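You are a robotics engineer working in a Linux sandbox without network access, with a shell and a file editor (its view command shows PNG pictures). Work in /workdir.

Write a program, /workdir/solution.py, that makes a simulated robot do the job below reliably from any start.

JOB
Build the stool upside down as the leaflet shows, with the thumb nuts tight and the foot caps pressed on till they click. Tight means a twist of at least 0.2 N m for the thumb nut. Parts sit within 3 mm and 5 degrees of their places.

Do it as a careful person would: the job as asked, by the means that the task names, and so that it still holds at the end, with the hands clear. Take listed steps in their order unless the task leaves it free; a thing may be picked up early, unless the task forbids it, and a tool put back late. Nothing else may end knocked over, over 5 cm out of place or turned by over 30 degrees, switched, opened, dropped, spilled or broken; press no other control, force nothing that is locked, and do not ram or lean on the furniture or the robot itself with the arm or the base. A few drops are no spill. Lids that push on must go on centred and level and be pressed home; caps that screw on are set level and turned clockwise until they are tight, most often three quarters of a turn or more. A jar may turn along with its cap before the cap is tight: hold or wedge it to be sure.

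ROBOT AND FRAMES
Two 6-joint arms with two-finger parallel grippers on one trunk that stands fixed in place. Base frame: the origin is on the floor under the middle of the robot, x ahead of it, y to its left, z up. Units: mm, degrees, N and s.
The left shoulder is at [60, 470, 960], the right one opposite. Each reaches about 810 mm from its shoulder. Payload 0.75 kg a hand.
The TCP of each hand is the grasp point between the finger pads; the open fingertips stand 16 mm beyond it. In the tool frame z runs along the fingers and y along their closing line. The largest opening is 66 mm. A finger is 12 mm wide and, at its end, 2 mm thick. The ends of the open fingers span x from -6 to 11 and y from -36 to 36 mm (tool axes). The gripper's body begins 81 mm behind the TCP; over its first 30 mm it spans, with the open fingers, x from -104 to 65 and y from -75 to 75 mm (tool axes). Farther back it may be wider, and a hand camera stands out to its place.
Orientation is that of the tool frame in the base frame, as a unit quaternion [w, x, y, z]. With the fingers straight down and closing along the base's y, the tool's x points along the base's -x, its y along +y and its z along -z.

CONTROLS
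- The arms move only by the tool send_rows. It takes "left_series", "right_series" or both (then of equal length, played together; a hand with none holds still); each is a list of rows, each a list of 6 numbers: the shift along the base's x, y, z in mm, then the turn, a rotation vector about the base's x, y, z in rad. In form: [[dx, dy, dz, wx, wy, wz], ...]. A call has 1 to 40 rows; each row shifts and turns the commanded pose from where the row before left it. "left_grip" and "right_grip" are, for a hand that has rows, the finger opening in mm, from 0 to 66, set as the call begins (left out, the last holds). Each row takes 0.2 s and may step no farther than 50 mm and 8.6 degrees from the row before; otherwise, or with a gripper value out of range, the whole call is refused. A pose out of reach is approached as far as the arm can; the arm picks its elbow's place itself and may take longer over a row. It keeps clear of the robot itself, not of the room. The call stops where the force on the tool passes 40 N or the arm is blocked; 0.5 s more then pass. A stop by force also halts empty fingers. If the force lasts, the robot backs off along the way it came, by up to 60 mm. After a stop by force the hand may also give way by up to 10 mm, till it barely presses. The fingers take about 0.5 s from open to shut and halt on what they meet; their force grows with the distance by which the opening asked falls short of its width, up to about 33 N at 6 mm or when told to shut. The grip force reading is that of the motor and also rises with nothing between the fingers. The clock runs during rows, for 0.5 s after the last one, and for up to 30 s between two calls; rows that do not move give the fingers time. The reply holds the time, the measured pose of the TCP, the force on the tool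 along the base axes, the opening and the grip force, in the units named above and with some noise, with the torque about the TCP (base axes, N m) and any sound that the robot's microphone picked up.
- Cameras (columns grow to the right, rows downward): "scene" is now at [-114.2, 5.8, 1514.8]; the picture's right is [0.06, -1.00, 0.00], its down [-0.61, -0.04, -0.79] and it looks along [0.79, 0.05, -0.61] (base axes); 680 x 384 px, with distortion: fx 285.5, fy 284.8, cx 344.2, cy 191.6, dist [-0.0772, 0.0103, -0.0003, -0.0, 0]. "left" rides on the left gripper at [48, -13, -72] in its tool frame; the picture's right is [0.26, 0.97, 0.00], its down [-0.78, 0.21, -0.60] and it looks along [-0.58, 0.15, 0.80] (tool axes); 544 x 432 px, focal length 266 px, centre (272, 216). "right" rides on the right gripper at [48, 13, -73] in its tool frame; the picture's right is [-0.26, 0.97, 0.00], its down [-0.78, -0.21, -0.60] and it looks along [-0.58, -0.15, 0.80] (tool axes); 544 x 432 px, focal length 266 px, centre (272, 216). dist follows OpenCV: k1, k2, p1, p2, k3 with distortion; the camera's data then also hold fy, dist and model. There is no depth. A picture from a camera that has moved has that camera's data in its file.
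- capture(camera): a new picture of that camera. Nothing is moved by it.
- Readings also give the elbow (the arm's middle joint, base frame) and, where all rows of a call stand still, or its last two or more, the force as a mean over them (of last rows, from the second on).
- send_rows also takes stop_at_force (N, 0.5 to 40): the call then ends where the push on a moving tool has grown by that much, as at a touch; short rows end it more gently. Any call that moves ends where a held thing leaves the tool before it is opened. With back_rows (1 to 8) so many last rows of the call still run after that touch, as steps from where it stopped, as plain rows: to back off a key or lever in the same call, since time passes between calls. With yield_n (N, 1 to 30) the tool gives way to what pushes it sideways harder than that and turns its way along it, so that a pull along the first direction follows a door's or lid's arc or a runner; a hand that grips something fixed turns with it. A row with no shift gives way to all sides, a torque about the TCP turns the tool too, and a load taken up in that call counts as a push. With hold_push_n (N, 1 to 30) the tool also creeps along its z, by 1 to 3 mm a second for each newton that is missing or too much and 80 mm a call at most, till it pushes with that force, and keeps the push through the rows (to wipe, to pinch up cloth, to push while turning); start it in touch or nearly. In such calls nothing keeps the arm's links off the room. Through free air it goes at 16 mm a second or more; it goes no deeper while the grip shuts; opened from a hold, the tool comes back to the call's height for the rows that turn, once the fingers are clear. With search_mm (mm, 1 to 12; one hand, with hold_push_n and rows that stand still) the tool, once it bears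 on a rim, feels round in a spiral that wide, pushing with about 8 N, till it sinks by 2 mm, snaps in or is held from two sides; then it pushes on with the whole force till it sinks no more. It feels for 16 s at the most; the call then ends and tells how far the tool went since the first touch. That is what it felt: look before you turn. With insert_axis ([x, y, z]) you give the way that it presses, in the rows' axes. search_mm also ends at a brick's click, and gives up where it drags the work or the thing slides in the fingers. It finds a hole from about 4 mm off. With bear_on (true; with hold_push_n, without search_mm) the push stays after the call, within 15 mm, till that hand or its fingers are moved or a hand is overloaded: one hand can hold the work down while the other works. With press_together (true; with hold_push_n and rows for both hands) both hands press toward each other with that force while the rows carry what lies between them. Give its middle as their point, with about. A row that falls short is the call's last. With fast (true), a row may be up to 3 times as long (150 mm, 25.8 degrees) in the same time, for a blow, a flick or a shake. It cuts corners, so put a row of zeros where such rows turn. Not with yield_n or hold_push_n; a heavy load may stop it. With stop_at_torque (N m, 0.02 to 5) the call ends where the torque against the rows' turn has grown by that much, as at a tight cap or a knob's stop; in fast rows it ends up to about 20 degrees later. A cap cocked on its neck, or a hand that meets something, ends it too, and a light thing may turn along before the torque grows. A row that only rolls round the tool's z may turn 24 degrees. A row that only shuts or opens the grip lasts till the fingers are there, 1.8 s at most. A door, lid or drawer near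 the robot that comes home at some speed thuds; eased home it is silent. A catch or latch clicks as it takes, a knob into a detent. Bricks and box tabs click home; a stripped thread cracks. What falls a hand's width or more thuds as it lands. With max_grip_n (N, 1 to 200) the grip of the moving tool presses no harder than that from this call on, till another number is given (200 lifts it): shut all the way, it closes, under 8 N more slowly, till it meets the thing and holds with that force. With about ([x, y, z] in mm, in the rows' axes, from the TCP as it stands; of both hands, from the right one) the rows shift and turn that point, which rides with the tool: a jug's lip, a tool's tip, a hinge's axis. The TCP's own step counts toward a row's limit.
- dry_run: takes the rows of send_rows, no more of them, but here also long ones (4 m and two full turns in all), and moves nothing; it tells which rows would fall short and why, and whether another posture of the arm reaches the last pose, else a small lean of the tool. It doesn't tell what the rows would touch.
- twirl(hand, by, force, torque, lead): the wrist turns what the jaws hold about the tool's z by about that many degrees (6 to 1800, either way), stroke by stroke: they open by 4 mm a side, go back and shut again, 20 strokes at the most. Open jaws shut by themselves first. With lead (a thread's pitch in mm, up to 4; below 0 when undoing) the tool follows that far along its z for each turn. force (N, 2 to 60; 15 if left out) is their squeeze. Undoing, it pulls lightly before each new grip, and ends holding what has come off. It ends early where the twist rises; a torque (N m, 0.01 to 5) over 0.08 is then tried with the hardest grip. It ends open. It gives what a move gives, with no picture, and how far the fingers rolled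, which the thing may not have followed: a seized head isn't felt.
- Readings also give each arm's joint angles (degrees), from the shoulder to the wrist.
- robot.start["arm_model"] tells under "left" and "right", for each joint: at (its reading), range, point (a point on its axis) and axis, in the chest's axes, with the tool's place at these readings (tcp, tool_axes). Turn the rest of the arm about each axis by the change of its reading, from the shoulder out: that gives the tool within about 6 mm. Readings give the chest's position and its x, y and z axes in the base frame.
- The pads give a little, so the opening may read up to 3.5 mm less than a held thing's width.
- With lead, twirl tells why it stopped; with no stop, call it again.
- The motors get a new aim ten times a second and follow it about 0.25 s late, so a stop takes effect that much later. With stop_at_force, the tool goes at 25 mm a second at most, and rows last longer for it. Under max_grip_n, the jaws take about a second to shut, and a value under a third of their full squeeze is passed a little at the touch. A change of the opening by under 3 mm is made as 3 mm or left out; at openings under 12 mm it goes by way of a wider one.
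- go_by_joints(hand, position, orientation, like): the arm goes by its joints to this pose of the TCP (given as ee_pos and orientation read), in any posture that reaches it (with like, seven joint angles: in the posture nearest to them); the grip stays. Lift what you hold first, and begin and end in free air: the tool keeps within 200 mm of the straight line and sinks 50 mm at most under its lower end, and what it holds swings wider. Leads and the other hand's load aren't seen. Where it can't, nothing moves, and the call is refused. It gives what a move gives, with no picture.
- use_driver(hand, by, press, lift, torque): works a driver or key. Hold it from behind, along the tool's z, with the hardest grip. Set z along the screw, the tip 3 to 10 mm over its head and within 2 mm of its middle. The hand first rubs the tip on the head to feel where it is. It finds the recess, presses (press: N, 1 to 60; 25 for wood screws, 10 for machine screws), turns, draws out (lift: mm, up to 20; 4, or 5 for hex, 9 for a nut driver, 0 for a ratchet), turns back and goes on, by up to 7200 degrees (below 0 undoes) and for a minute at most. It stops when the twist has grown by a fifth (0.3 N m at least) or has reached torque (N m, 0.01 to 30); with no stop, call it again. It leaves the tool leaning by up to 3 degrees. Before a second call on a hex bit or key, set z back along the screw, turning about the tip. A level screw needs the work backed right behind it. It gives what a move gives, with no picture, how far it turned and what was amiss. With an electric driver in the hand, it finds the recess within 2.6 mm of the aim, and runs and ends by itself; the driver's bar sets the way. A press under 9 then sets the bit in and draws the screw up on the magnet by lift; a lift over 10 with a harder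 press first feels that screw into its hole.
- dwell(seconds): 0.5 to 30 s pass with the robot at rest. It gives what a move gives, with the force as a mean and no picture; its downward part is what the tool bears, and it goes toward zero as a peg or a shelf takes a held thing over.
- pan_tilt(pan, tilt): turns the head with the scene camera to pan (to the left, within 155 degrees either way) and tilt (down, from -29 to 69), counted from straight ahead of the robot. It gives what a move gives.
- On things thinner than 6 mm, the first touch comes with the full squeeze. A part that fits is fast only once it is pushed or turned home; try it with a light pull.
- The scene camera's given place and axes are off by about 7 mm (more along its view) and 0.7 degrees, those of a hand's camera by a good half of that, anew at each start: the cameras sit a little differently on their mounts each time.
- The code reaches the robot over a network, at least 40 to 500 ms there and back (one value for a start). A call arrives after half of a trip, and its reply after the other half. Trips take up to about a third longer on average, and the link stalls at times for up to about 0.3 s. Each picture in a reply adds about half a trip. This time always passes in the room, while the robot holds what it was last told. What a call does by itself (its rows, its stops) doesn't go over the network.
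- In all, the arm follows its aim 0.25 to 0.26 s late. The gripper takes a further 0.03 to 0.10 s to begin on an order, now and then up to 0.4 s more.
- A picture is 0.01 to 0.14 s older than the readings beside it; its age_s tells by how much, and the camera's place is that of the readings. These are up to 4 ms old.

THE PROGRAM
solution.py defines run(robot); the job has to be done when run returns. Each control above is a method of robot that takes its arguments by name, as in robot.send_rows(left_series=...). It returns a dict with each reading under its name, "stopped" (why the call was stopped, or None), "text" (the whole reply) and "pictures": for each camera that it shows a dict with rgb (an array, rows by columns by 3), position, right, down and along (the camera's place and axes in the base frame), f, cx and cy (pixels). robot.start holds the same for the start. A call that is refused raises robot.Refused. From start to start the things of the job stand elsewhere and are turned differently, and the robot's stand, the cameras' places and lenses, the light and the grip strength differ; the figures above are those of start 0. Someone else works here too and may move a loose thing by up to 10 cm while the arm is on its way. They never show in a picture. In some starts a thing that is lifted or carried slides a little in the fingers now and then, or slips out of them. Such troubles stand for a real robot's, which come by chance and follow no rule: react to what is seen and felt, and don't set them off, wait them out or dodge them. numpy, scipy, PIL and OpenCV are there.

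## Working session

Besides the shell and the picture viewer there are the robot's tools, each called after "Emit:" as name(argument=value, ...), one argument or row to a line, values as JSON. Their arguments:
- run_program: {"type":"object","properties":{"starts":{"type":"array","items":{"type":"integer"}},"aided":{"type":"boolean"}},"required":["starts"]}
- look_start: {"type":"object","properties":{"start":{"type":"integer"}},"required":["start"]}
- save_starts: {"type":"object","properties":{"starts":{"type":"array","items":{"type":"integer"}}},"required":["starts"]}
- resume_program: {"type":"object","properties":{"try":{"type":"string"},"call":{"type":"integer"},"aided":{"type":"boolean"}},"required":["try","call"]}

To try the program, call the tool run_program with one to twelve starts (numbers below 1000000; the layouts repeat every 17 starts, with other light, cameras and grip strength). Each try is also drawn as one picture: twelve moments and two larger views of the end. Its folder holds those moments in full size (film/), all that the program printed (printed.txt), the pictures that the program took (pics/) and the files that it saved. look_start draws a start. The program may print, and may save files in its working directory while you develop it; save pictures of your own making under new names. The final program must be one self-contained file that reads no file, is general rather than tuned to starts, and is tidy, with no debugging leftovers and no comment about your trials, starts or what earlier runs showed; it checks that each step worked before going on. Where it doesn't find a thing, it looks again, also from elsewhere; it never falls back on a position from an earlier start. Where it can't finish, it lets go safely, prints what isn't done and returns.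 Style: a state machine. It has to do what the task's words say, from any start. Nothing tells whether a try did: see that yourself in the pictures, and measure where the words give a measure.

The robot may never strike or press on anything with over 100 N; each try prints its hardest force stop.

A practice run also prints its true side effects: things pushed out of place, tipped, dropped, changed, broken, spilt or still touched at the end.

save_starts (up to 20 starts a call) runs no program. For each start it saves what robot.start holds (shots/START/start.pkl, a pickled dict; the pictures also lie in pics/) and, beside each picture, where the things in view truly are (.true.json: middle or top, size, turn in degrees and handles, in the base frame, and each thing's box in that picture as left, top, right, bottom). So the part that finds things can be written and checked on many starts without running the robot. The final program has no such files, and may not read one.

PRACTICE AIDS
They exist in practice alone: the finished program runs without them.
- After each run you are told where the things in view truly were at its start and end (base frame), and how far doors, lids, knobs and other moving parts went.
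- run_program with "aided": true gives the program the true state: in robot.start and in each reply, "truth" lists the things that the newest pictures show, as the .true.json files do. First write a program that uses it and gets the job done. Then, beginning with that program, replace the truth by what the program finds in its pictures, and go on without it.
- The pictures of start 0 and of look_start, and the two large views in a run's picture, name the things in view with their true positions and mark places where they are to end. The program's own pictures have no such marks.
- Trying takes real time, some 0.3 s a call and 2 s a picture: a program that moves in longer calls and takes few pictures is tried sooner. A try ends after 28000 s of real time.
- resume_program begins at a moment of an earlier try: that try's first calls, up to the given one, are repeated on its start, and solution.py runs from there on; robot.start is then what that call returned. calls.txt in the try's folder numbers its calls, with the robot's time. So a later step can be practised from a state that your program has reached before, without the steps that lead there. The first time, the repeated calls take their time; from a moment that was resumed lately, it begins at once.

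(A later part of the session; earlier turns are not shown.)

```bash
cd /workdir; grep -H "UPSET.*dropped the \(leg\|strap\)\|UPSET.*\(leg\|strap\) has slipped" runs/02[4-9]_*/dbg.txt | cut -c1-150; cat src/g_arm.py | sed -n 1,239p | grep -n "def \|^class " ; cat src/f_belief.py | grep -n "def \|^class "; cat dev/upgrade.py; cat dev/lib.py; cat dev/st.sh
```

```text
runs/027_start2/dbg.txt: 270  435.6 UPSET PICK Upset('the leg has slipped in the fingers')
19:def quaternion_pose(position, q):
23:class Arm:
26:    def __init__(self, name, start, belief):
46:    def read(self, reply):
52:    def note(self, tool, told, sigma):
67:    def correct(self, change):
72:    def true_links(self, q):
76:    def true_pose(self, q):
80:    def rates(self, point, size):
88:    def joints_for(self, tool, near):
100:    def finger_points(self):
108:    def find_mount(self, picture):
113:        def outline(mount):
130:            def misfit(e):
138:    def develop(self, data):
146:    def mask_fingers(self, picture, width):
153:    def burden(self, q):
157:    def pinned(self, q):
161:    def within_strength(self, path):
168:    def band(self, q):
176:    def strain(self):
181:    def at_rest(self, rest, slack):
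185:    def pent_up(self, point):
190:    def aims_along(self, path):
204:    def shift_for(self, point, wanted, scale):
219:    def learn(self, before, rate):
228:    def rows(self, aims):
5:def spread(shift, tilt, yaw=None):
10:def carried(pose_r, lever):
18:class Belief:
21:    def __init__(self):
25:    def add(self, member, sigmas):
32:    def fade(self, block, sigmas, kept=0.0):
38:    def loosen(self, thing, sigmas, pivot=None, kept=1.0):
44:    def hand_over(self, thing, bearer, pose, sigmas, pivot=None):
48:    def correct(self, change):
52:    def observe(self, rates, miss, sigmas):
59:    def between(self, thing, camera):
64:    def blur(self, thing, camera, picture, cov):
76:    def fit(self, picture, camera, things, screens, least=0.0):
91:    def _converge(self, picture, camera, things, screens):
121:class Thing:
124:    def __init__(self, pose, bearer=None, kind=None):
129:    def shape(self):
133:    def place(self):
137:    def tipped(self):
140:    def correct(self, change):
143:    def rates(self, point, size):
def upgrade(job):
    w=job.world
    if w.outline is not None and w.outline.shape[1]==2: w.outline=spatial.ConvexHull(w.outline).equations
    for t in w.things: t.__dict__.setdefault('troubles',0)
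    w.__dict__.setdefault('fallen',[]); job.cell.__dict__.setdefault('support',{})
    for s in job.slots: s.__dict__.setdefault('turned',0.0)
    return job
import glob,pickle,json,os,sys
for _f in sorted(glob.glob('/workdir/src/[a-x]_*.py')): exec(compile(open(_f).read(),_f,'exec'))
exec(open("/workdir/dev/models.py").read())
np.set_printoptions(precision=2,suppress=True,linewidth=200)
def q2R(q): return Rotation.from_quat([q[1],q[2],q[3],q[0]]).as_matrix()
def crude_block(p):
    m=(p.paint['finger']>0.5).astype('uint8'); m=cv2.morphologyEx(m,cv2.MORPH_OPEN,np.ones((5,5)))
    n,l,st,_=cv2.connectedComponentsWithStats(m)
    p.blocked=cv2.dilate(np.isin(l,[i for i in range(1,n) if st[i,4]>9000]).astype('uint8'),np.ones((9,9)))
def draw(p,items,k=2,cam=None):
    im=cv2.resize(p.rgb.astype('uint8'),None,fx=k,fy=k,interpolation=cv2.INTER_CUBIC)
    for e,pose in items:
        uv=p.project(pose(e.points),cam); r=e.misfit(p,pose,cam)
        for u,rr in zip(uv,r):
            x,y=((u+.5)*k).astype(int)
            if 0<=x<im.shape[1] and 0<=y<im.shape[0]: im[y,x]=(0,255,255) if abs(rr)<.7 else (255,0,255)
    return im
def tile(ims,out,cols=2,rot=True):
    ims=[i[::-1,::-1] if rot else i for i in ims]
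    h=max(i.shape[0] for i in ims);w=max(i.shape[1] for i in ims);rows=(len(ims)+cols-1)//cols
    W=np.zeros((h*rows,w*cols,3),'uint8')
    for j,i in enumerate(ims): W[j//cols*h:j//cols*h+i.shape[0],j%cols*w:j%cols*w+i.shape[1]]=i
    cv2.imwrite(out,W[...,::-1])
def load_views(run):
    L=pickle.load(open(run+'/log.pkl','rb')); V=[]; last=L[0][1]
    for tag,r in L:
        if 'left_ee_pos' in r: last=r; ltag=tag
        if tag=='cap':
            for c,d in r['pictures'].items():
                if c!='scene': V.append((c,d,last,ltag))
    return L,V
def cam_fit(p,bodies,scheds=((30,12),(20,6),(10,3),(5,1.5),(3,.7),(3,.5)),sig=np.r_[15,15,15,.08,.08,.08]):
    P0=p.pose
    for reach,sc in scheds:
        E=[(Edges(p,[q for q in m if reach<12 or q.paint!='steel'],ps,reach,[b for b in bodies if b[0] is not m or b[1] is not ps]),ps) for m,ps in bodies]
        base=p.pose; w=np.concatenate([e.weight for e,_ in E])**.5
        def res(x):
            c=base.nudged(x); r=np.concatenate([e.misfit(p,ps,c) for e,ps in E])/sc
            return np.r_[w*np.sign(r)*np.sqrt(np.log1p(r*r)),c.minus(P0)/sig]
        p.pose=base.nudged(optimize.least_squares(res,np.zeros(6),x_scale=[1,1,1,.005,.005,.005],max_nfev=12).x)
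    return E
def zoom(p,items,centre,half=(45,35),k=8,found=True):
    x0,y0=(np.array(centre)-half).astype(int); w,h=2*half[0],2*half[1]
    A=np.array([[1/k,0,x0+.5/k-.5],[0,1/k,y0+.5/k-.5]])
    im=cv2.warpAffine(p.rgb,A,(w*k,h*k),flags=cv2.INTER_CUBIC|cv2.WARP_INVERSE_MAP); im=np.clip(255*(np.clip(im,0,255)/255)**.8,0,255).astype('uint8')
    T=lambda u:tuple(int(round(a)) for a in (u-(x0,y0)+.5)*k-.5)
    for e,pose in items:
        for u,m in zip(p.project(pose(e.points)),e.pixels):
            if abs(u-centre).max()<400:
                if found: cv2.circle(im,T(m),1,(255,0,255),-1)
                cv2.circle(im,T(u),1,(0,255,255),-1)
    return im
def calls(run):
    out=[]; f=open(f'/workdir/runs/{run}/calls.pkl','rb')
    while True:
        try: out.append(pickle.load(f))
        except EOFError: return out
def pics_of(run):
    return [(kw['camera'],r['pictures'][kw['camera']]) for _,n,kw,r in calls(run) if n=='capture']
def paintmap(p):
    im=np.zeros(p.rgb.shape)
    for k,c in dict(green=(0,110,0),wood=(200,60,0),gold=(255,230,0),steel=(150,150,150)).items(): im+=p.paint[k][...,None]*c
    b=p.paint['black'][...,None]; return np.clip(im*(1-b)+b*np.array([0,60,255]),0,255).astype('uint8')
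def gam(p): return np.clip(255*(p.rgb/255)**.7,0,255).astype('uint8')
def track(run):
    """per call: hand, q before, q after, aim before, aim after, aim path, reply"""
    out=[]; cmd={}; q={}
    sh={n:np.array([60,470*s,960.]) for n,s in SIDES.items()}; sg={n:np.array([-s,1,1,-s,1,-s]) for n,s in SIDES.items()}
    for c,n,kw,r in calls(run):
        if n=='capture': continue
        new={h:solve_joints(sh[h],quaternion_pose(r[h+'_ee_pos'],r[h+'_orientation']),np.array(r[h+'_joint angles'])[[0,1,3,4,5,6]]*sg[h]) for h in SIDES}
        if n=='go_by_joints': h=kw['hand']; cmd[h]=quaternion_pose(kw['position'],kw['orientation'])
        elif n=='send_rows':
            h='left' if 'left_series' in kw else 'right'
            if h in cmd and h in q:
                path=[solve_joints(sh[h],cmd[h],q[h])]
                for row in kw[h+'_series']: cmd[h]=cmd[h].nudged(np.array(row)); path.append(solve_joints(sh[h],cmd[h],path[-1]))
                out.append(dict(c=c,h=h,q0=q[h],q=new[h],path=np.array(path),r=r,kw=kw,sh=sh[h]))
        q=new
    return out
def load_job(run,call):
    import enum
    g=globals()
    class U(pickle.Unpickler):
        def persistent_load(s,i): return None if i[0]=='robot' else g[i[1]] if i[0]=='g' else g[i[1]][i[2]]
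    return upgrade(U(open(f'/workdir/runs/{run}/states/{call}.pkl','rb')).load()[2])
exec(open('/workdir/dev/upgrade.py').read())
def pic_at(run,call):
    k=[c for c,n,kw,r in calls(run) if n=='capture'].index(call)
    f=[f for f in sorted(glob.glob(f'/workdir/runs/{run}/pics/*.json'),key=lambda f:int(os.path.basename(f).split('_')[0])) if not os.path.basename(f).startswith('000')][k]; d=json.load(open(f)); d['rgb']=cv2.imread(f[:-4]+'png')[...,::-1]; return d
def reply_at(run,call): return next(r for c,n,kw,r in calls(run) if c==call)
def dbg(*a): pass
def dbg_look(*a): pass
def D(t): return t*[1,1,1,57.3,57.3,57.3]
#!/bin/bash
# st.sh RUN : short status of all starts of a run
for d in /workdir/runs/$1_start*; do echo "## $(basename $d) $(tail -1 $d/dbg.txt | cut -c1-12) $(tail -2 $d/printed.txt | tr '\n' ' ' | cut -c1-150)"; grep -h "UPSET" $d/dbg.txt | cut -c1-${2:-130}; done
```

```bash
cd /workdir; sed -n 1,110p src/a_geom.py; sed -n 60,146p src/f_belief.py
```

```text
import contextlib
import enum
import itertools
import math

import cv2
import numpy as np
from scipy import linalg, ndimage, optimize, spatial
from scipy.spatial.transform import Rotation

X, Y, Z = np.eye(3)
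TABLE_Z = 740.0


class Upset(Exception):
    """Something has not gone as planned."""


# ---------------------------------------------------------------- geometry

def unit(v):
    return v / np.maximum(np.linalg.norm(v, axis=-1, keepdims=True), 1e-12)


def turn(vector):
    return Rotation.from_rotvec(vector).as_matrix()


def turn_of(matrix):
    return Rotation.from_matrix(matrix).as_rotvec()


def wrap(degrees, period=360.0):
    return (degrees + period / 2) % period - period / 2


def heading(v):
    return np.degrees(np.arctan2(v[..., 1], v[..., 0]))


def sigmoid(x):
    return 0.5 + 0.5 * np.tanh(x / 2)


def about(axis, degrees):
    """A turn, or an array of turns, about the x (0), y (1) or z (2) axis."""
    angle = np.radians(degrees)
    i, j = (axis + 1) % 3, (axis + 2) % 3
    r = np.zeros(np.shape(angle) + (3, 3))
    r[..., axis, axis] = 1
    r[..., i, i] = r[..., j, j] = np.cos(angle)
    r[..., j, i] = np.sin(angle)
    r[..., i, j] = -r[..., j, i]
    return r


def beyond(value, limit, scale):
    """A cost that is nil up to the limit and grows with the square of the excess."""
    return np.square(np.maximum((value - limit) / scale, 0))


class Pose:
    """A rigid placement, or an array of them: axes as the columns of r, origin at t."""

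    def __init__(self, r=None, t=(0, 0, 0)):
        self.r = np.eye(3) if r is None else np.array(r, float)
        self.t = np.array(t, float)

    @staticmethod
    def flat(x, y, z, yaw=0.0):
        return Pose(about(2, yaw), (x, y, z))

    def __mul__(self, other):
        return Pose(self.r @ other.r, (self.r @ other.t[..., None])[..., 0] + self.t)

    def __call__(self, points):
        points = np.asarray(points, float)
        return points @ self.r.swapaxes(-1, -2) + (self.t[..., None, :] if points.ndim > 1 else self.t)

    def __getitem__(self, index):
        return Pose(self.r[index], np.broadcast_to(self.t, self.r.shape[:-1])[index])

    @property
    def inv(self):
        return Pose(self.r.swapaxes(-1, -2), -(self.t[..., None, :] @ self.r)[..., 0, :])

    @property
    def yaw(self):
        return heading(self.r[..., 0])

    @property
    def lean(self):
        return np.degrees(np.arccos(np.clip(self.r[..., 2, 2], -1, 1)))

    def shifted(self, shift):
        return Pose(self.r, self.t + shift)

    def nudged(self, twist):
        """Shifted and turned about its own origin, along the parent's axes."""
        return Pose(turn(twist[3:]) @ self.r, self.t + twist[:3])

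    def minus(self, other):
        return np.r_[self.t - other.t, turn_of(self.r @ other.r.T)]


# ---------------------------------------------------------------- shapes

def circle(radius, centre=(0, 0), sides=32):
    a = np.arange(sides) * 2 * np.pi / sides
    return np.c_[np.cos(a), np.sin(a)] * radius * (1 + 3.3 / sides ** 2) + centre
        """How the thing moves in the camera's view with each entry."""
        origin = thing.place.t
        return thing.rates(origin, len(self.cov)) - camera.rates(origin, len(self.cov))

    def blur(self, thing, camera, picture, cov):
        """By how many pixels the thing may be off in the picture."""
        rates = self.between(thing, camera)
        place, local = thing.place, rates @ cov @ rates.T
        points = place(np.vstack([part.starts[::max(len(part.starts) // 6, 1)] for part in thing.shape[:4]]))
        points = points[picture.shows(picture.project(points), -150)]
        worst = 0.0
        for point in points:
            lever = carried(np.eye(3), point - place.t)[:3]
            worst = max(worst, np.sqrt(np.trace(lever @ local @ lever.T) / 2) / max(np.linalg.norm(point - picture.pose.t), 60))
        return worst * picture.f

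    def fit(self, picture, camera, things, screens, least=0.0):
        """Fits the things to the picture and learns from those that it bears out. Returns their support."""
        support = {}
        while things:
            total, cov, found = self._converge(picture, camera, things, screens)
            support.update({t: e.support(picture, t.place) for t, e in found.items() if e.expected >= 12})
            doubted = [t for t in things if t in support and support[t] < max(t.kind.least_support, least)]
            if not doubted:
                self.cov = (cov + cov.T) / 2
                break
            self.correct(-total)
            picture.pose = camera.place
            things = [t for t in things if t not in doubted]
        return support

    def _converge(self, picture, camera, things, screens):
        total, cov = np.zeros(len(self.cov)), self.cov
        widest = {t: 26.0 for t in things}
        for stage in range(7):
            reach = {t: float(np.clip(round(2.5 * self.blur(t, camera, picture, cov) + 1.5), 2 + (stage == 0), widest[t])) for t in things}
            if stage:
                reach = {t: max(reach[t], round(0.35 * widest[t])) for t in things}
            widest = {t: max(2.0, round(0.7 * reach[t])) for t in things}
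            found = {}
            for t in things:
                others = [(s.shape, s.place) for s in screens if s is not t]
                found[t] = Edges(picture, t.shape, t.place, reach[t], others)
            used = [t for t in things if found[t].expected >= 12 and len(found[t].points) >= 5]
            if not used:
                break
            for step in range(3):
                rates = np.vstack([self.between(t, camera) for t in used])
                scales = [reach[t] * (0.4, 0.28, 0.22)[step] for t in used]
                normals, pulls = zip(*(found[t].equations(picture, t.place, s) for t, s in zip(used, scales)))
                normal, lead = linalg.block_diag(*normals), self.cov @ rates.T
                gain = np.linalg.solve(np.eye(len(rates)) + rates @ lead @ normal, lead.T).T
                change = gain @ (normal @ rates @ total - np.concatenate(pulls))
                self.correct(change - total)
                total, picture.pose = change, camera.place
            cov = self.cov - gain @ normal @ lead.T
            if max(reach.values()) <= 2:
                break
        return total, cov, found


class Thing:
    """Something with a pose relative to what bears it: the table, the seat or a hand."""

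    def __init__(self, pose, bearer=None, kind=None):
        self.kind, self.pose, self.bearer = kind, pose, bearer
        self.loose, self.clarity, self.troubles = True, 0.0, 0

    @property
    def shape(self):
        return self.kind.shape

    @property
    def place(self):
        return self.bearer.place * self.pose if self.bearer else self.pose

    @property
    def tipped(self):
        return bool(self.kind.stances) and self.place.lean > 12

    def correct(self, change):
        self.pose = self.pose.nudged(change)

    def rates(self, point, size):
        rates = self.bearer.rates(point, size) if self.bearer else np.zeros((6, size))
        rates[:, self.block] += carried(self.bearer.place.r if self.bearer else np.eye(3), point - self.place.t)
        return rates
```

```bash
cd /workdir; grep -H "UPSET" runs/02[4-9]_*/dbg.txt | grep -i "leg\|strap\|left the\|leaves" | cut -c6-170 | head -40; echo; grep -H ">> " runs/02[4-9]_*/dbg.txt | grep -i "thud\|slip\|left the\|no longer" | cut -c6-230 | head -30
```

```text
024_start3/dbg.txt: 144  185.8 UPSET CHECK Upset('the leg does not sit right')
024_start3/dbg.txt: 385  536.8 UPSET CHECK Upset('the leg does not sit right')
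025_start1/dbg.txt:  90  131.7 UPSET PICK Upset('the leg is not where it was')
025_start1/dbg.txt:  96  146.4 UPSET PICK Upset('the leg is not seen clearly')
025_start1/dbg.txt: 102  157.9 UPSET PICK Upset('the leg is not where it was')
025_start1/dbg.txt: 198  293.9 UPSET CHECK Upset('the leg does not sit right')
025_start3/dbg.txt:  82  130.6 UPSET PICK Upset('the leg is not where it was')
025_start3/dbg.txt: 163  241.3 UPSET CHECK Upset('the leg does not sit right')
025_start3/dbg.txt: 242  349.4 UPSET CHECK Upset('the leg does not sit right')
025_start9/dbg.txt: 192  351.5 UPSET PICK Upset('the leg is not where it was')
025_start9/dbg.txt: 333  562.8 UPSET FIT Upset('stopped in row 9 (left hand): the held thing left the tool; the commanded pose is now the measured one')
027_start1/dbg.txt: 234  290.9 UPSET FIT Upset('the leg does not go on')
027_start1/dbg.txt: 317  414.6 UPSET FIT Upset('stopped in row 4 (left hand): the held thing left the tool; the commanded pose is now the measured one')
027_start2/dbg.txt: 270  435.6 UPSET PICK Upset('the leg has slipped in the fingers')
027_start5/dbg.txt: 384  574.3 UPSET SET_DOWN Upset('stopped in row 21 (right hand): the held thing left the tool; the commanded pose is now the measured one')
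027_start7/dbg.txt:  25   45.7 UPSET PICK Upset('the leg is not where it was')
027_start8/dbg.txt:1387 2296.3 UPSET FIT Upset('stopped in row 12 (left hand): the held thing left the tool; the commanded pose is now the measured one')
027_start8/dbg.txt:1461 2429.9 UPSET FIT Upset('stopped in row 31 (left hand): the held thing left the tool; the commanded pose is now the measured one')
029_start2/dbg.txt: 119  195.4 UPSET PICK Upset('the leg is not where it was')
029_start4/dbg.txt: 143  280.2 UPSET FIT Upset('stopped in row 7 (left hand): the held thing left the tool; the commanded pose is now the measured one')
029_start4/dbg.txt: 430  772.2 UPSET FIT Upset('stopped in row 6 (right hand): the held thing left the tool; the commanded pose is now the measured one')
029_start4/dbg.txt: 453  825.0 UPSET PICK Upset('missed the strap')
029_start4/dbg.txt: 465  847.5 UPSET PICK Upset('missed the strap')
029_start4/dbg.txt: 565  986.4 UPSET FIT Upset('the strap does not go on')
029_start5/dbg.txt: 352  537.1 UPSET PICK Upset('stopped in row 3 (left hand): the held thing left the tool; the commanded pose is now the measured one')
029_start5/dbg.txt: 681 1092.2 UPSET FIT Upset('stopped in row 2 (right hand): the held thing left the tool; the commanded pose is now the measured one')
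029_start8/dbg.txt:  27   55.2 UPSET PICK Upset('the leg is not where it was')
029_start8/dbg.txt:  44   84.0 UPSET FIT Upset('stopped in row 17 (right hand): the held thing left the tool; the commanded pose is now the measured one')

024_start7/dbg.txt: 721 1190.0     >> send_rows ['stops so far: 24', 'stopped in row 9 (left hand): the held thing left the tool; the commanded pose is now the measured one']
024_start7/dbg.txt: 780 1307.3     >> go_by_joints ['stops so far: 24', 'stopped (left hand): the held thing left the tool; the commanded pose is now the measured one']
025_start0/dbg.txt: 333  596.1     >> send_rows ['heard: thud']
025_start2/dbg.txt:  85  134.7     >> send_rows ['heard: thud']
025_start9/dbg.txt: 332  561.6     >> send_rows ['stopped in row 9 (left hand): the held thing left the tool; the commanded pose is now the measured one']
027_start1/dbg.txt: 316  413.8     >> send_rows ['stopped in row 4 (left hand): the held thing left the tool; the commanded pose is now the measured one']
027_start10/dbg.txt:2584 3375.7     >> send_rows ['stopped in row 5 (right hand): the held thing left the tool; the commanded pose is now the measured one']
027_start5/dbg.txt: 383  573.5     >> send_rows ['stopped in row 21 (right hand): the held thing left the tool; the commanded pose is now the measured one']
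027_start7/dbg.txt: 891 1476.2     >> send_rows ['stopped in row 8 (right hand): the held thing left the tool; the commanded pose is now the measured one']
027_start8/dbg.txt:1386 2295.4     >> send_rows ['stopped in row 12 (left hand): the held thing left the tool; the commanded pose is now the measured one']
027_start8/dbg.txt:1460 2428.9     >> send_rows ['heard: thud', 'stopped in row 31 (left hand): the held thing left the tool; the commanded pose is now the measured one']
028_start3/dbg.txt: 172  326.6     >> send_rows ['heard: thud']
029_start2/dbg.txt:  86  133.5     >> send_rows ['heard: thud, thud, thud']
029_start4/dbg.txt: 142  279.0     >> send_rows ['stopped in row 7 (left hand): the held thing left the tool; the commanded pose is now the measured one']
029_start4/dbg.txt: 429  771.1     >> send_rows ['stopped in row 6 (right hand): the held thing left the tool; the commanded pose is now the measured one']
029_start5/dbg.txt: 351  536.3     >> send_rows ['stopped in row 3 (left hand): the held thing left the tool; the commanded pose is now the measured one']
029_start5/dbg.txt: 680 1091.4     >> send_rows ['stopped in row 2 (right hand): the held thing left the tool; the commanded pose is now the measured one']
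029_start8/dbg.txt:  43   83.0     >> send_rows ['stopped in row 17 (right hand): the held thing left the tool; the commanded pose is now the measured one']
```

```bash
cd /workdir; sed -n 60,239p src/g_arm.py | sed -n 8,180p | grep -v "^$" | sed -n '1,28p;80,175p'
```

```text
    def correct(self, change):
        if np.any(change) or np.isscalar(change):
            self.errors += change
            self.place = self.true_pose(self.q)
    def true_links(self, q):
        loads = Links(self.shoulder, q).loads() - USUAL_LOADS
        return Links(self.shoulder, q + self.errors[OFFSETS] + self.errors[FLEX] * loads), loads
    def true_pose(self, q):
        base = Pose(None, self.shoulder).nudged(self.errors[BASE]) * Pose(None, -self.shoulder)
        return (base * self.true_links(q)[0].tool * Pose().nudged(self.errors[WRIST])).nudged(self.errors[LOCAL])
    def rates(self, point, size):
        links, loads = self.true_links(self.q)
        joints, lever = links.rates(point), point - self.place.t
        rates = np.zeros((6, size))
        rates[:, self.block] = np.c_[joints, carried(np.eye(3), point - self.shoulder), joints * loads,
                                     carried(self.place.r, lever), carried(np.eye(3), lever)]
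        return rates
    def joints_for(self, tool, near):
        """The readings at which the tool truly has this pose."""
        offsets, goal = self.errors[OFFSETS], tool
        for _ in range(3):
            near = solve_joints(self.shoulder, goal, None if near is None else near + offsets) - offsets
            if past_ends(near, 0):
                raise Upset("out of reach")
            goal = goal.nudged(tool.minus(self.true_pose(near)))
        return near
    # the camera
    def finger_points(self):
        made = [self.q]
        for q in path:
            made.append(with_shoulder_at(self.shoulder, q, made[-1][1]) if q[1] < made[-1][1] and self.pinned(made[-1]) else q)
        return made[1:]
    def band(self, q):
        """For each joint, where it comes to rest relative to its aim: the middle and half the width."""
        links = Links(self.shoulder, q)
        own = links.loads()[1]
        extra = links.moments(links.tool(self.load_at)) * self.load
        middle = np.array([0, 0.55 + 0.13 * own, 0.3, 0, 0, 0]) + extra / STIFFNESS + self.bias
        return middle, np.array([0.17, 0.3 + 0.125 * own, 0.4, 0.12, 0.2, 0.15]) + abs(extra) * (0, 0.125, 0.07, 0.1, 0.1, 0)
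    def strain(self):
        """Where each joint stands relative to the middle of its band, and the band's half width."""
        middle, slack = self.band(self.q)
        return self.q - self.aim - middle - self.ripple, slack
    def at_rest(self, rest, slack):
        """The nearest place in its band at which each joint can stand."""
        return np.clip(rest, -slack, slack + (0, 9 * self.pinned(self.q), 0, 0, 0, 0))
    def pent_up(self, point):
        """How far this point would move if nothing held it."""
        rest, slack = self.strain()
        return Links(self.shoulder, self.q).rates(point)[:3] @ (self.at_rest(rest, slack) - rest)
    def aims_along(self, path):
        """Aims that take the joints through these angles."""
        rest, slack = self.strain()
        aims, before, push = [], self.q, -np.clip(rest / slack, -1, 1) * (abs(rest) < 1.5 * slack)
        if self.pinned(self.q):
            push[1] = min(push[1], 0)
        for q in path:
            moved = abs(q - before) > 0.3 * np.minimum(slack, 0.5)
            push = np.where(moved, np.sign(q - before), push)
            before = np.where(moved, q, before)
            middle, slack = self.band(q)
            aims.append(q - middle + push * slack)
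        return aims
    def shift_for(self, point, wanted, scale):
        """The plain shift of the command that comes nearest to the wanted move of a point, and the move it gives."""
        links = Links(self.shoulder, self.q)
        rates, to_joints = links.rates(point), np.linalg.inv(links.rates(links.tool.t))[:, :3]
        rest, slack = self.strain()
        rest, best = self.at_rest(rest, slack), wanted[:3]
        for step in (1.6, 0.5, 0.15):
            shifts = best + step * SHIFT_GRID
            turns = shifts @ to_joints.T
            moves = (self.at_rest(rest - turns, slack) - rest + turns) @ rates.T
            wound_up = beyond(self.q[1] - self.aim[1] - turns[:, 1], MOST_LAG, 0.1)
            k = np.argmin(np.sum(((moves - wanted) / scale) ** 2, 1) + 0.01 * np.sum(shifts ** 2, 1) + wound_up)
            best = shifts[k]
        return best, moves[k]
    def learn(self, before, rate):
        """After a move through free air, a joint that was just moving stands at the edge of its band."""
        rest, slack = self.strain()
        moving = abs(self.q - before) > 0.25 * np.minimum(slack, 0.6)
        miss = rest - np.where(moving, -np.sign(self.q - before) * slack, self.at_rest(rest, slack))
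        lasting = rate * np.clip(miss, -0.8, 0.8)
        self.bias += lasting
        self.ripple += miss - lasting
    def rows(self, aims):
        """The rows that lead the command through these aims, cut up where a step is too long."""
        rows = []
        for aim in aims:
            for count in itertools.count(1):
                poses = [Links(self.shoulder, self.aim + (aim - self.aim) * k / count).tool for k in range(count + 1)]
                steps = np.array([b.minus(a) for a, b in zip(poses, poses[1:])])
                if np.all(np.linalg.norm(steps[:, :3], axis=1) < 49) and np.all(np.linalg.norm(steps[:, 3:], axis=1) < 0.148):
                    break
            rows += steps.tolist()
            self.aim = aim
        return rows
```

```bash
cd /workdir; for f in runs/02[4-9]_*/dbg.txt; do awk -v f=$f '/ PICK [a-z]/{p=$0} /gripped/{g=$2} /UPSET.*held thing left/{split(p,a," "); print f, $1, a[4], "after", $2-g}' $f; done | cut -c6-; grep -c "gripped" runs/02[79]_*/dbg.txt | tr '\n' ' '
```

```text
025_start9/dbg.txt 333 cap after 6.8
027_start1/dbg.txt 317 strap after 6
027_start5/dbg.txt 384 washer after 8.8
027_start8/dbg.txt 1387 cap after 7.1
027_start8/dbg.txt 1461 cap after 10.9
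029_start4/dbg.txt 143 leg after 7.1
029_start4/dbg.txt 430 strap after 7
029_start5/dbg.txt 352 washer after 2.1
029_start5/dbg.txt 681 nut after 44.4
029_start8/dbg.txt 44 leg after 8.9
runs/027_start1/dbg.txt:19 runs/027_start10/dbg.txt:16 runs/027_start2/dbg.txt:26 runs/027_start4/dbg.txt:21 runs/027_start5/dbg.txt:14 runs/027_start6/dbg.txt:24 runs/027_start7/dbg.txt:17 runs/027_start8/dbg.txt:27 runs/029_start1/dbg.txt:5 runs/029_start10/dbg.txt:28 runs/029_start2/dbg.txt:12 runs/029_start4/dbg.txt:17 runs/029_start5/dbg.txt:20 runs/029_start7/dbg.txt:27 runs/029_start8/dbg.txt:1 runs/029_start9/dbg.txt:24 
```

```bash
cd /workdir; cp -r src /tmp/src_029b; cat dev/lg.sh; awk '$1>=478 && $1<=566' runs/029_start4/dbg.txt | grep -v "follow\|nudge\|joints\|route\|sighting" | cut -c1-190 | head -70
```

```text
#!/bin/bash
# lg.sh RUN_startS from to [width]
awk -v a=$2 -v b=$3 '$1>=a && $1<=b' /workdir/runs/$1/dbg.txt | sed -E 's/ +/ /g; s/([0-9]\.[0-9])[0-9]+/\1/g; s/\[ /[/g; s/ \]/]/g; s/-0\.0?([] ])/0\1/g; s/ 0\.0?([] ])/ 0\1/g' | grep -v "nut/cap\|sighting" | cut -c1-${4:-150}
 478  872.8   gripped strap 23.2 31.4 [ 1.14  0.96 -0.52  0.2   0.14 -0.26]
 480  875.1   look r [-0.03  0.18 -0.17 -0.01  0.06  0.04] seat 0.87 leg 0.74 leg 0.66 stra 0.69 leg 0.81 stra 0.76 | held 0.7582417582417582 [-0.33  0.54  0.89  0.05 -0.67 -1.43]
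 480  875.1 === FIT cpu 56 01:56:30
 482  877.9   look r [ 0.04 -0.02  0.04  0.   -0.05  0.  ] seat 0.88 leg 0.76 leg 0.82 stra 0.88 leg 0.70 stra 0.78 | held 0.7802197802197802 [-0.23  0.02  0.07  0.63  0.03 -0.1 ]
 484  880.8   look r [-0.07  0.04  0.31 -0.03  0.02  0.02] seat 0.88 leg 0.70 leg 0.86 leg 0.68 stra 0.67 | held 0.6703296703296703 [-0.52  0.05 -0.03  0.64 -1.83  0.06]
 487  884.4   look r [ 0.08 -0.04 -0.09  0.01 -0.   -0.  ] seat 0.82 leg 0.66 leg 0.95 leg 0.69 stra 0.75 | held 0.75 [-0.52  0.02 -0.01  0.43 -0.58 -0.01]
 487  884.4   feel [ 0.73 -0.31  6.05  1.32 -0.8  -0.02] pent [-0.34  0.33 -0.05]
 488  886.6   feel [-0.81  0.04  6.52  1.03 -0.78 -0.  ] pent [0. 0. 0.]
 489  887.9   feel [ 0.33 -0.22  5.62  1.03 -0.78  0.11] pent [-0.01 -0.01 -0.04]
 490  889.2   feel [ 0.76  0.33 -1.28  0.9  -0.63  0.  ] pent [ 0.6   0.69 -0.55]
 491  890.6   feel [ 1.33  1.1  -2.57  0.99 -0.66  0.04] pent [ 0.27  0.53 -0.15]
 492  891.9   feel [ 1.07  1.87 -0.57  0.89 -0.6   0.02] pent [0. 0. 0.]
 493  893.3   feel [-0.11  0.87  0.88  0.6  -0.2   0.15] pent [ 0.39 -0.43 -0.  ]
 494  894.6   feel [ 0.22  0.14  1.28  0.56 -0.15  0.14] pent [ 0.29 -0.41 -0.  ]
 495  896.0   feel [-0.7   0.06 -4.73  0.7  -0.26 -0.02] pent [ 0.15 -0.16 -0.  ]
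 496  896.0   in hand 0.25 -> 0.72 [-12.64  -0.72   3.39   4.46  -3.6    0.13]
 496  896.0   look r [-0.05  0.16 -0.16 -0.01  0.03  0.02] seat 1.00 leg 0.71 leg 0.56 stra 0.66 | held 0.6611570247933884 [-13.59  -0.88   2.49   3.34  -6.21   0.94]
 496  896.0   entered [ 0.97 13.99 11.59] 7.8
 499  900.0   look r [-0.08  0.1   0.09  0.02 -0.02 -0.01] seat 0.95 leg 0.78 leg 0.91 leg 0.67 stra 0.88 | held 0.88 [-1.12  0.09 -0.11 -1.05  0.01  0.09]
 501  903.4   look r [ 0.17  0.02 -0.12  0.02 -0.02  0.01] seat 0.95 leg 0.78 leg 0.70 stra 0.80 | held 0.8031496062992126 [-0.19  0.05 -0.11 -0.5   0.1   0.05]
 502  903.4   look r [-0.04 -0.   -0.03  0.01 -0.01  0.  ] seat 0.89 leg 0.77 leg 0.69 stra 0.83 | held 0.828125 [-0.26  0.06 -0.01 -0.63  0.18  0.05]
 502  903.4   feel [ 1.03 -0.39  7.29 -0.22  1.16 -0.31] pent [-0.39  0.46 -0.03]
 503  906.4   feel [-0.09  1.    4.64 -0.53  1.14 -0.15] pent [ 0.01  0.01 -0.  ]
 504  907.8   feel [ 1.53  0.52  2.04 -0.54  1.14 -0.15] pent [0.02 0.02 0.  ]
 505  909.2   feel [ 0.24  0.33  2.25 -0.74  1.42 -0.14] pent [-0.02  0.05 -0.  ]
 506  910.5   feel [ 0.59  0.86  0.28 -0.47  1.14 -0.22] pent [-0.4  -0.41 -1.8 ]
 507  911.9   feel [ 0.59  0.85  0.29 -0.45  1.12 -0.23] pent [-1.32 -1.19 -2.03]
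 508  913.2   feel [ 0.5   0.77  0.28 -0.47  1.13 -0.23] pent [-1.59 -1.76 -2.65]
 509  914.6   feel [ 0.46  0.5   0.24 -0.53  1.12 -0.18] pent [-0.31 -1.05 -0.  ]
 510  915.9   feel [ 0.49 -0.38 -0.1  -0.52  1.25 -0.24] pent [-0.86 -0.92 -3.68]
 511  917.3   feel [-0.04 -0.5   0.08 -0.6   1.34 -0.21] pent [-0.    0.33 -0.7 ]
 514  920.1   look r [-0.03 -0.04  0.1   0.01  0.02  0.01] seat 0.95 leg 0.79 leg 0.75 stra 0.18 leg 0.66 stra 0.84 | held 0.8384615384615385 [-0.35  0.06 -0.33 -0.33 -1.03 -0.01]
 516  922.7   look r [-0.07 -0.07 -0.12  0.   -0.01 -0.  ] seat 0.90 leg 0.78 leg 0.67 stra 0.88 | held 0.875 [-0.19  0.01  0.09 -0.42  0.09  0.04]
 518  924.8   look r [-0.01  0.08  0.    0.02  0.01 -0.01] seat 0.95 leg 0.77 leg 0.70 stra 0.86 | held 0.8646616541353384 [-0.22 -0.03 -0.02  0.12 -0.09 -0.  ]
 518  924.8   feel [-0.79 -0.04  7.75  0.28  0.03 -0.27] pent [-1.05 -0.21 -0.5 ]
 519  926.9   feel [ 0.05  0.35  5.92  0.43 -0.51 -0.34] pent [-1.06 -0.94 -1.55]
 520  928.3   feel [ 0.35 -0.29 -0.09  0.61 -0.83 -0.38] pent [-1.95 -1.69 -5.76]
 521  929.6   feel [ 0.33 -0.31  0.01  0.62 -0.84 -0.38] pent [-0.48  0.21 -1.46]
 522  931.0   feel [ 1.15  0.11  0.2   0.71 -1.   -0.93] pent [-1.19 -0.99 -6.14]
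 523  932.3   feel [ 1.26  0.12  0.3   0.73 -1.04 -0.98] pent [-0.31  0.75 -1.37]
 524  933.6   feel [ 1.22  1.51  2.14  0.83 -1.11 -0.74] pent [-0.36  0.4   0.  ]
 525  935.0   feel [ 1.71  2.    6.63  0.8  -1.08 -0.67] pent [-0. -0. -0.]
 526  936.3   feel [ 3.48  2.09 11.47  0.93 -1.2  -0.36] pent [-2.96 -2.59 -6.96]
 527  937.6   feel [ 0.97  0.18  8.1   0.48 -0.72 -0.3 ] pent [-4.15 -3.08 -3.53]
 528  939.0   feel [-2.65 -2.54  2.34 -0.03 -0.11 -0.38] pent [-1.74 -0.6  -0.43]
 529  940.3   feel [-0.64 -0.71  1.37  0.51 -0.79 -0.45] pent [-2.29 -2.01 -5.04]
 530  941.6   feel [-0.1  -0.23  1.42  0.65 -0.95 -0.51] pent [-2.17 -1.75 -4.89]
 531  943.0   feel [ 0.08  0.02  1.42  0.71 -1.02 -0.51] pent [-2.07 -1.68 -4.6 ]
 534  945.9   look r [-0.01  0.01 -0.13  0.01 -0.03 -0.01] seat 0.95 leg 0.79 leg 0.67 stra 0.82 | held 0.8181818181818182 [-0.08 -0.    0.16 -0.11  0.36  0.04]
 536  948.2   look r [-0.08 -0.07  0.34  0.01  0.    0.01] seat 0.95 leg 0.78 leg 0.70 stra 0.89 | held 0.8863636363636364 [ 0.04  0.   -0.03 -0.01 -0.11 -0.03]
 537  948.2   look r [ 0.   -0.01  0.03  0.    0.01  0.  ] seat 0.95 leg 0.78 leg 0.69 stra 0.86 | held 0.8636363636363636 [-0.    0.    0.01 -0.07  0.    0.  ]
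 537  948.2   feel [-0.92 -0.86  8.14  0.16  0.02  0.05] pent [-0.01  0.01  0.  ]
 538  951.2   feel [-0.84  0.05  3.48 -0.09  0.05  0.06] pent [0.49 0.43 1.72]
 539  952.6   feel [ 0.6   0.49  3.17  0.08 -0.22  0.07] pent [ 0.13 -0.19 -0.  ]
 540  954.0   feel [ 0.01 -0.24  1.47 -0.01 -0.05  0.05] pent [-0.01 -0.01 -0.  ]
 541  955.3   feel [ 0.15 -0.34 -0.21 -0.07  0.08  0.17] pent [-0.33 -0.29 -3.6 ]
 542  956.6   feel [ 0.25 -0.33 -0.12 -0.09  0.09  0.18] pent [-0.46  0.08 -2.54]
 543  958.0   feel [ 0.35 -0.23 -0.11 -0.08  0.08  0.18] pent [-0.58  0.53 -2.65]
 544  959.4   feel [ 0.38 -0.11 -0.13 -0.08  0.09  0.19] pent [-0.81  0.79 -2.5 ]
 545  960.7   feel [ 0.4  -0.16 -0.03 -0.22  0.28  0.13] pent [-0.31  1.82  0.02]
 546  962.1   feel [ 0.51 -0.08 -0.15 -0.25  0.24  0.14] pent [-0.95  1.47 -4.49]
 549  965.0   look r [-0.25 -0.1  -0.44 -0.    0.   -0.02] seat 0.96 leg 0.79 leg 0.66 stra 0.86 | held 0.8582089552238806 [-0.44  0.01 -0.04 -0.09 -0.34 -0.07]
 551  967.4   look r [ 0.19  0.06  0.15  0.02 -0.02  0.01] seat 0.95 leg 0.79 leg 0.67 stra 0.84 | held 0.8421052631578947 [-0.07 -0.    0.08 -0.08  0.11  0.  ]
 552  967.4   look r [ 0.02  0.    0.01  0.01 -0.01  0.  ] seat 0.90 leg 0.80 leg 0.68 stra 0.85 | held 0.849624060150376 [-0.11 -0.02  0.09 -0.14  0.06  0.01]
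 552  967.4   feel [ 0.83  0.73  9.    0.19  0.24 -0.29] pent [-0.96 -0.38 -0.35]
 553  970.3   feel [-0.83  0.07  5.68 -0.06  0.17 -0.34] pent [-0.47 -0.41 -0.19]
 554  971.6   feel [ 1.34 -1.16  5.19  0.12 -0.13  0.03] pent [-1.21 -1.06 -2.84]
 555  973.0   feel [ 1.02 -1.02  4.27  0.08 -0.16  0.04] pent [-2.28 -0.42 -4.29]
 556  974.3   feel [ 0.05 -0.09  4.54  0.07 -0.16  0.06] pent [-2.29 -0.32 -4.11]
 557  975.6   feel [ 0.06 -0.03  4.82  0.04 -0.21  0.07] pent [-2.11 -0.36 -3.94]
```

```bash
cd /workdir; cat dev/ov.py; python3 dev/ov.py 2 029_start4:487 029_start4:496 029_start4:518 029_start4:537
```

```text
# ov.py cols RUN:CALL ... : montage of overlays -> /tmp/m.png
import sys
from PIL import Image
cols=int(sys.argv[1]); ims=[]
for a in sys.argv[2:]:
    r,k=a.split(':')[:2]; im=Image.open(f'/workdir/runs/{r}/looks/{int(k):04d}.jpg')
    if len(a.split(':'))>2:
        x,y,h=map(int,a.split(':')[2].split(',')); im=im.crop((2*x-2*h,2*y-2*h,2*x+2*h,2*y+2*h))
    ims.append(im.rotate(180))
w,h=ims[0].size; m=Image.new('RGB',(cols*w,-(-len(ims)//cols)*h))
for i,im in enumerate(ims): m.paste(im,((i%cols)*w,(i//cols)*h))
m.thumbnail((1400,1400)); m.save('/tmp/m.png')
```

View /tmp/m.png

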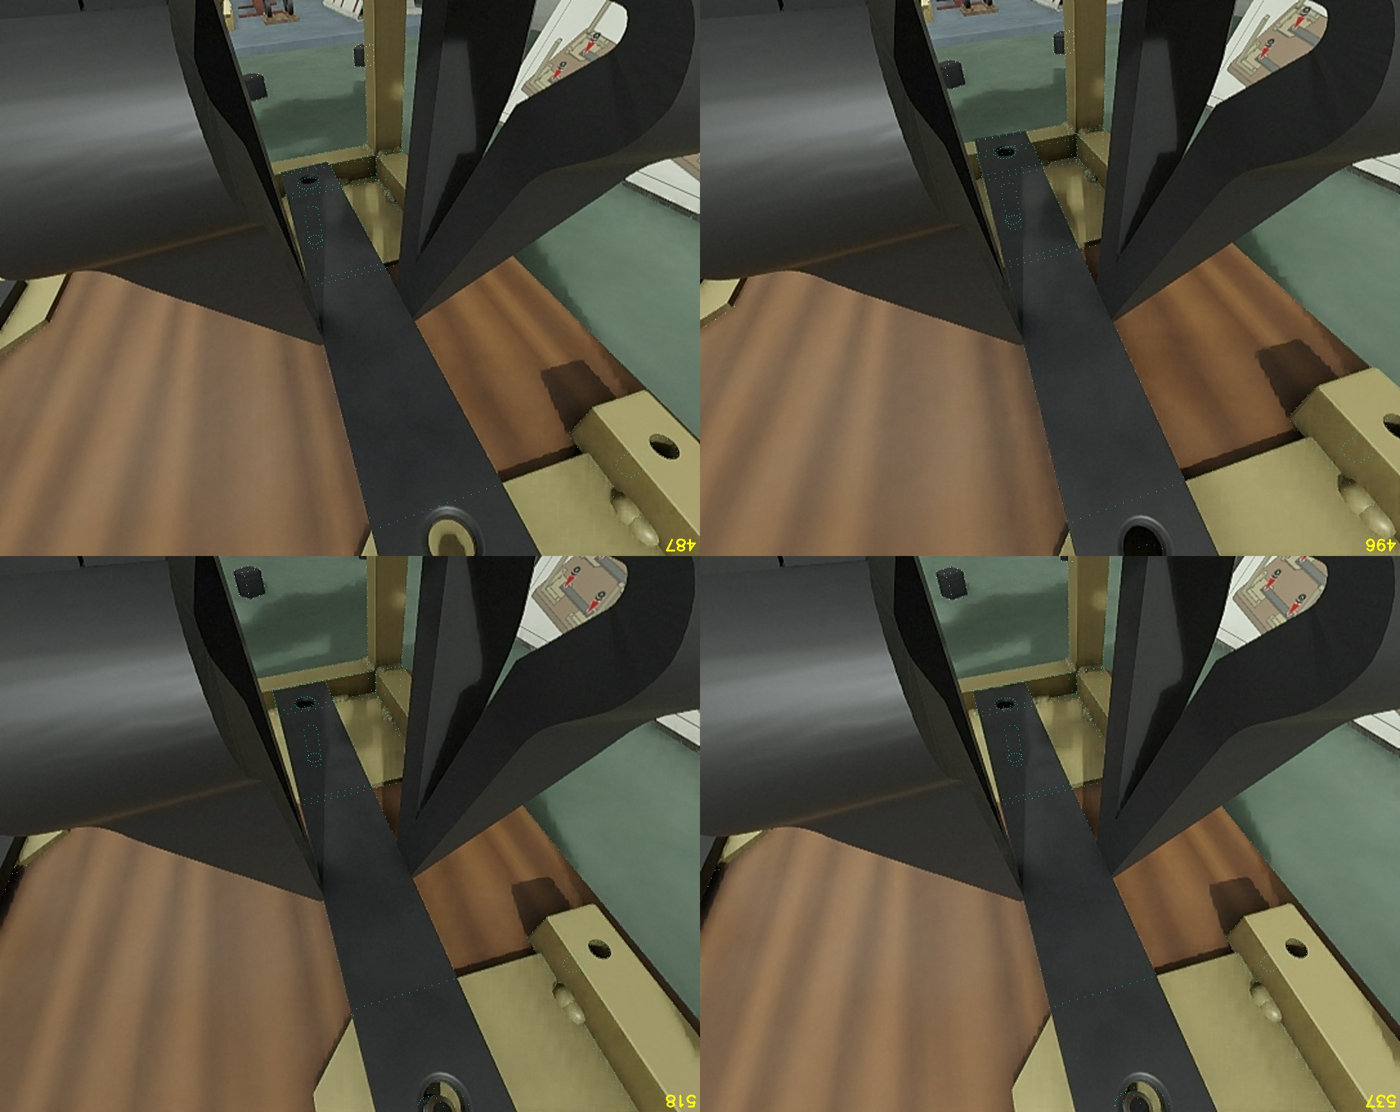

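```bash
cd /workdir; for k in strap leg; do python3 dev/fits.py $k 027 029 | cut -c1-110 | tail -32; done
```

```text
476 t0 f7/1; 489 t0 f4/1; 489 t0 f2/1; 513 t0 f5/1; 538 t0 f6/1; 539 t0 f3/1; 552 t0 f3/1; 563 t0 f3/1; 565 t0
346 t25 f7/1; 347 t25 f4/1; 360 t15 f13/1; 361 t15 f4/1; 361 t15 f20/2 [029/5:49]; 369 t15 f7/1; 387 t15 f2/1;
```

```bash
cd /workdir; for k in strap leg; do python3 dev/fits.py $k 027 029; done
```

```text
476 t0 f7/1; 489 t0 f4/1; 489 t0 f2/1; 513 t0 f5/1; 538 t0 f6/1; 539 t0 f3/1; 552 t0 f3/1; 563 t0 f3/1; 565 t0 f4/1; 566 t0 f4/1; 575 t0 f7/1; 576 t10 f3/1; 576 t0 f5/1; 577 t5 f3/1; 589 t10 f55/5 [029/4:469('the strap does not go on')]; 590 t5 f6/1; 591 t5 f5/1; 597 t5 f5/1; 598 t5 f2/1; 619 t20 f4/1; 630 t15 f5/1; 630 t15 f9/1; 631 t20 f8/1; 635 t20 f4/1; 646 t25 f5/1; 679 t30 f13/1
346 t25 f7/1; 347 t25 f4/1; 360 t15 f13/1; 361 t15 f4/1; 361 t15 f20/2 [029/5:49]; 369 t15 f7/1; 387 t15 f2/1; 406 t30 f3/1; 409 t30 f2/1; 413 t30 f3/1; 419 t15 f3/1; 435 t15 f4/1; 441 t15 f24/2 [027/8:72]; 442 t5 f24/2 [027/6:50]; 444 t15 f5/1; 446 t0 f7/1; 448 t0 f5/1; 450 t15 f4/1; 451 t25 f4/1; 455 t10 f3/1; 456 t25 f4/1; 460 t0 f7/2 [027/8:25]; 461 t25 f7/1; 482 t15 f35/3 [027/7:29]; 493 t15 f5/1; 494 t15 f5/1; 494 t30 f9/1; 495 t30 f13/1; 516 t15 f5/1; 517 t15 f10/1; 553 t5 f3/1; 553 t5 f6/1; 567 t10 f30/3 [029/4:290]; 569 t15 f2/1; 570 t15 f2/1; 573 t10 f41/4 [027/4:229]; 578 t15 f4/1; 600 t20 f11/1; 604 t25 f5/1; 607 t20 f3/1; 614 t20 f9/1; 614 t20 f6/1; 615 t30 f5/1; 627 t20 f5/1; 631 t25 f19/2 [029/2:212]; 633 t25 f3/1; 637 t25 f3/1; 639 t30 f5/1; 641 t25 f21/2 [029/10:202]; 645 t30 f3/1; 647 t35 f20/3 [029/4:147]; 647 t30 f9/2 [029/1:141('out of reach')]; 647 t30 f37/5 [027/1:133('the leg does not go on')]; 647 t30 f10/2 [027/1:260]; 648 t25 f21/2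 [027/8:146]; 650 t25 f6/1; 656 t40 f9/1; 660 t35 f5/1; 679 t40 f8/1; 680 t40 f13/1
```

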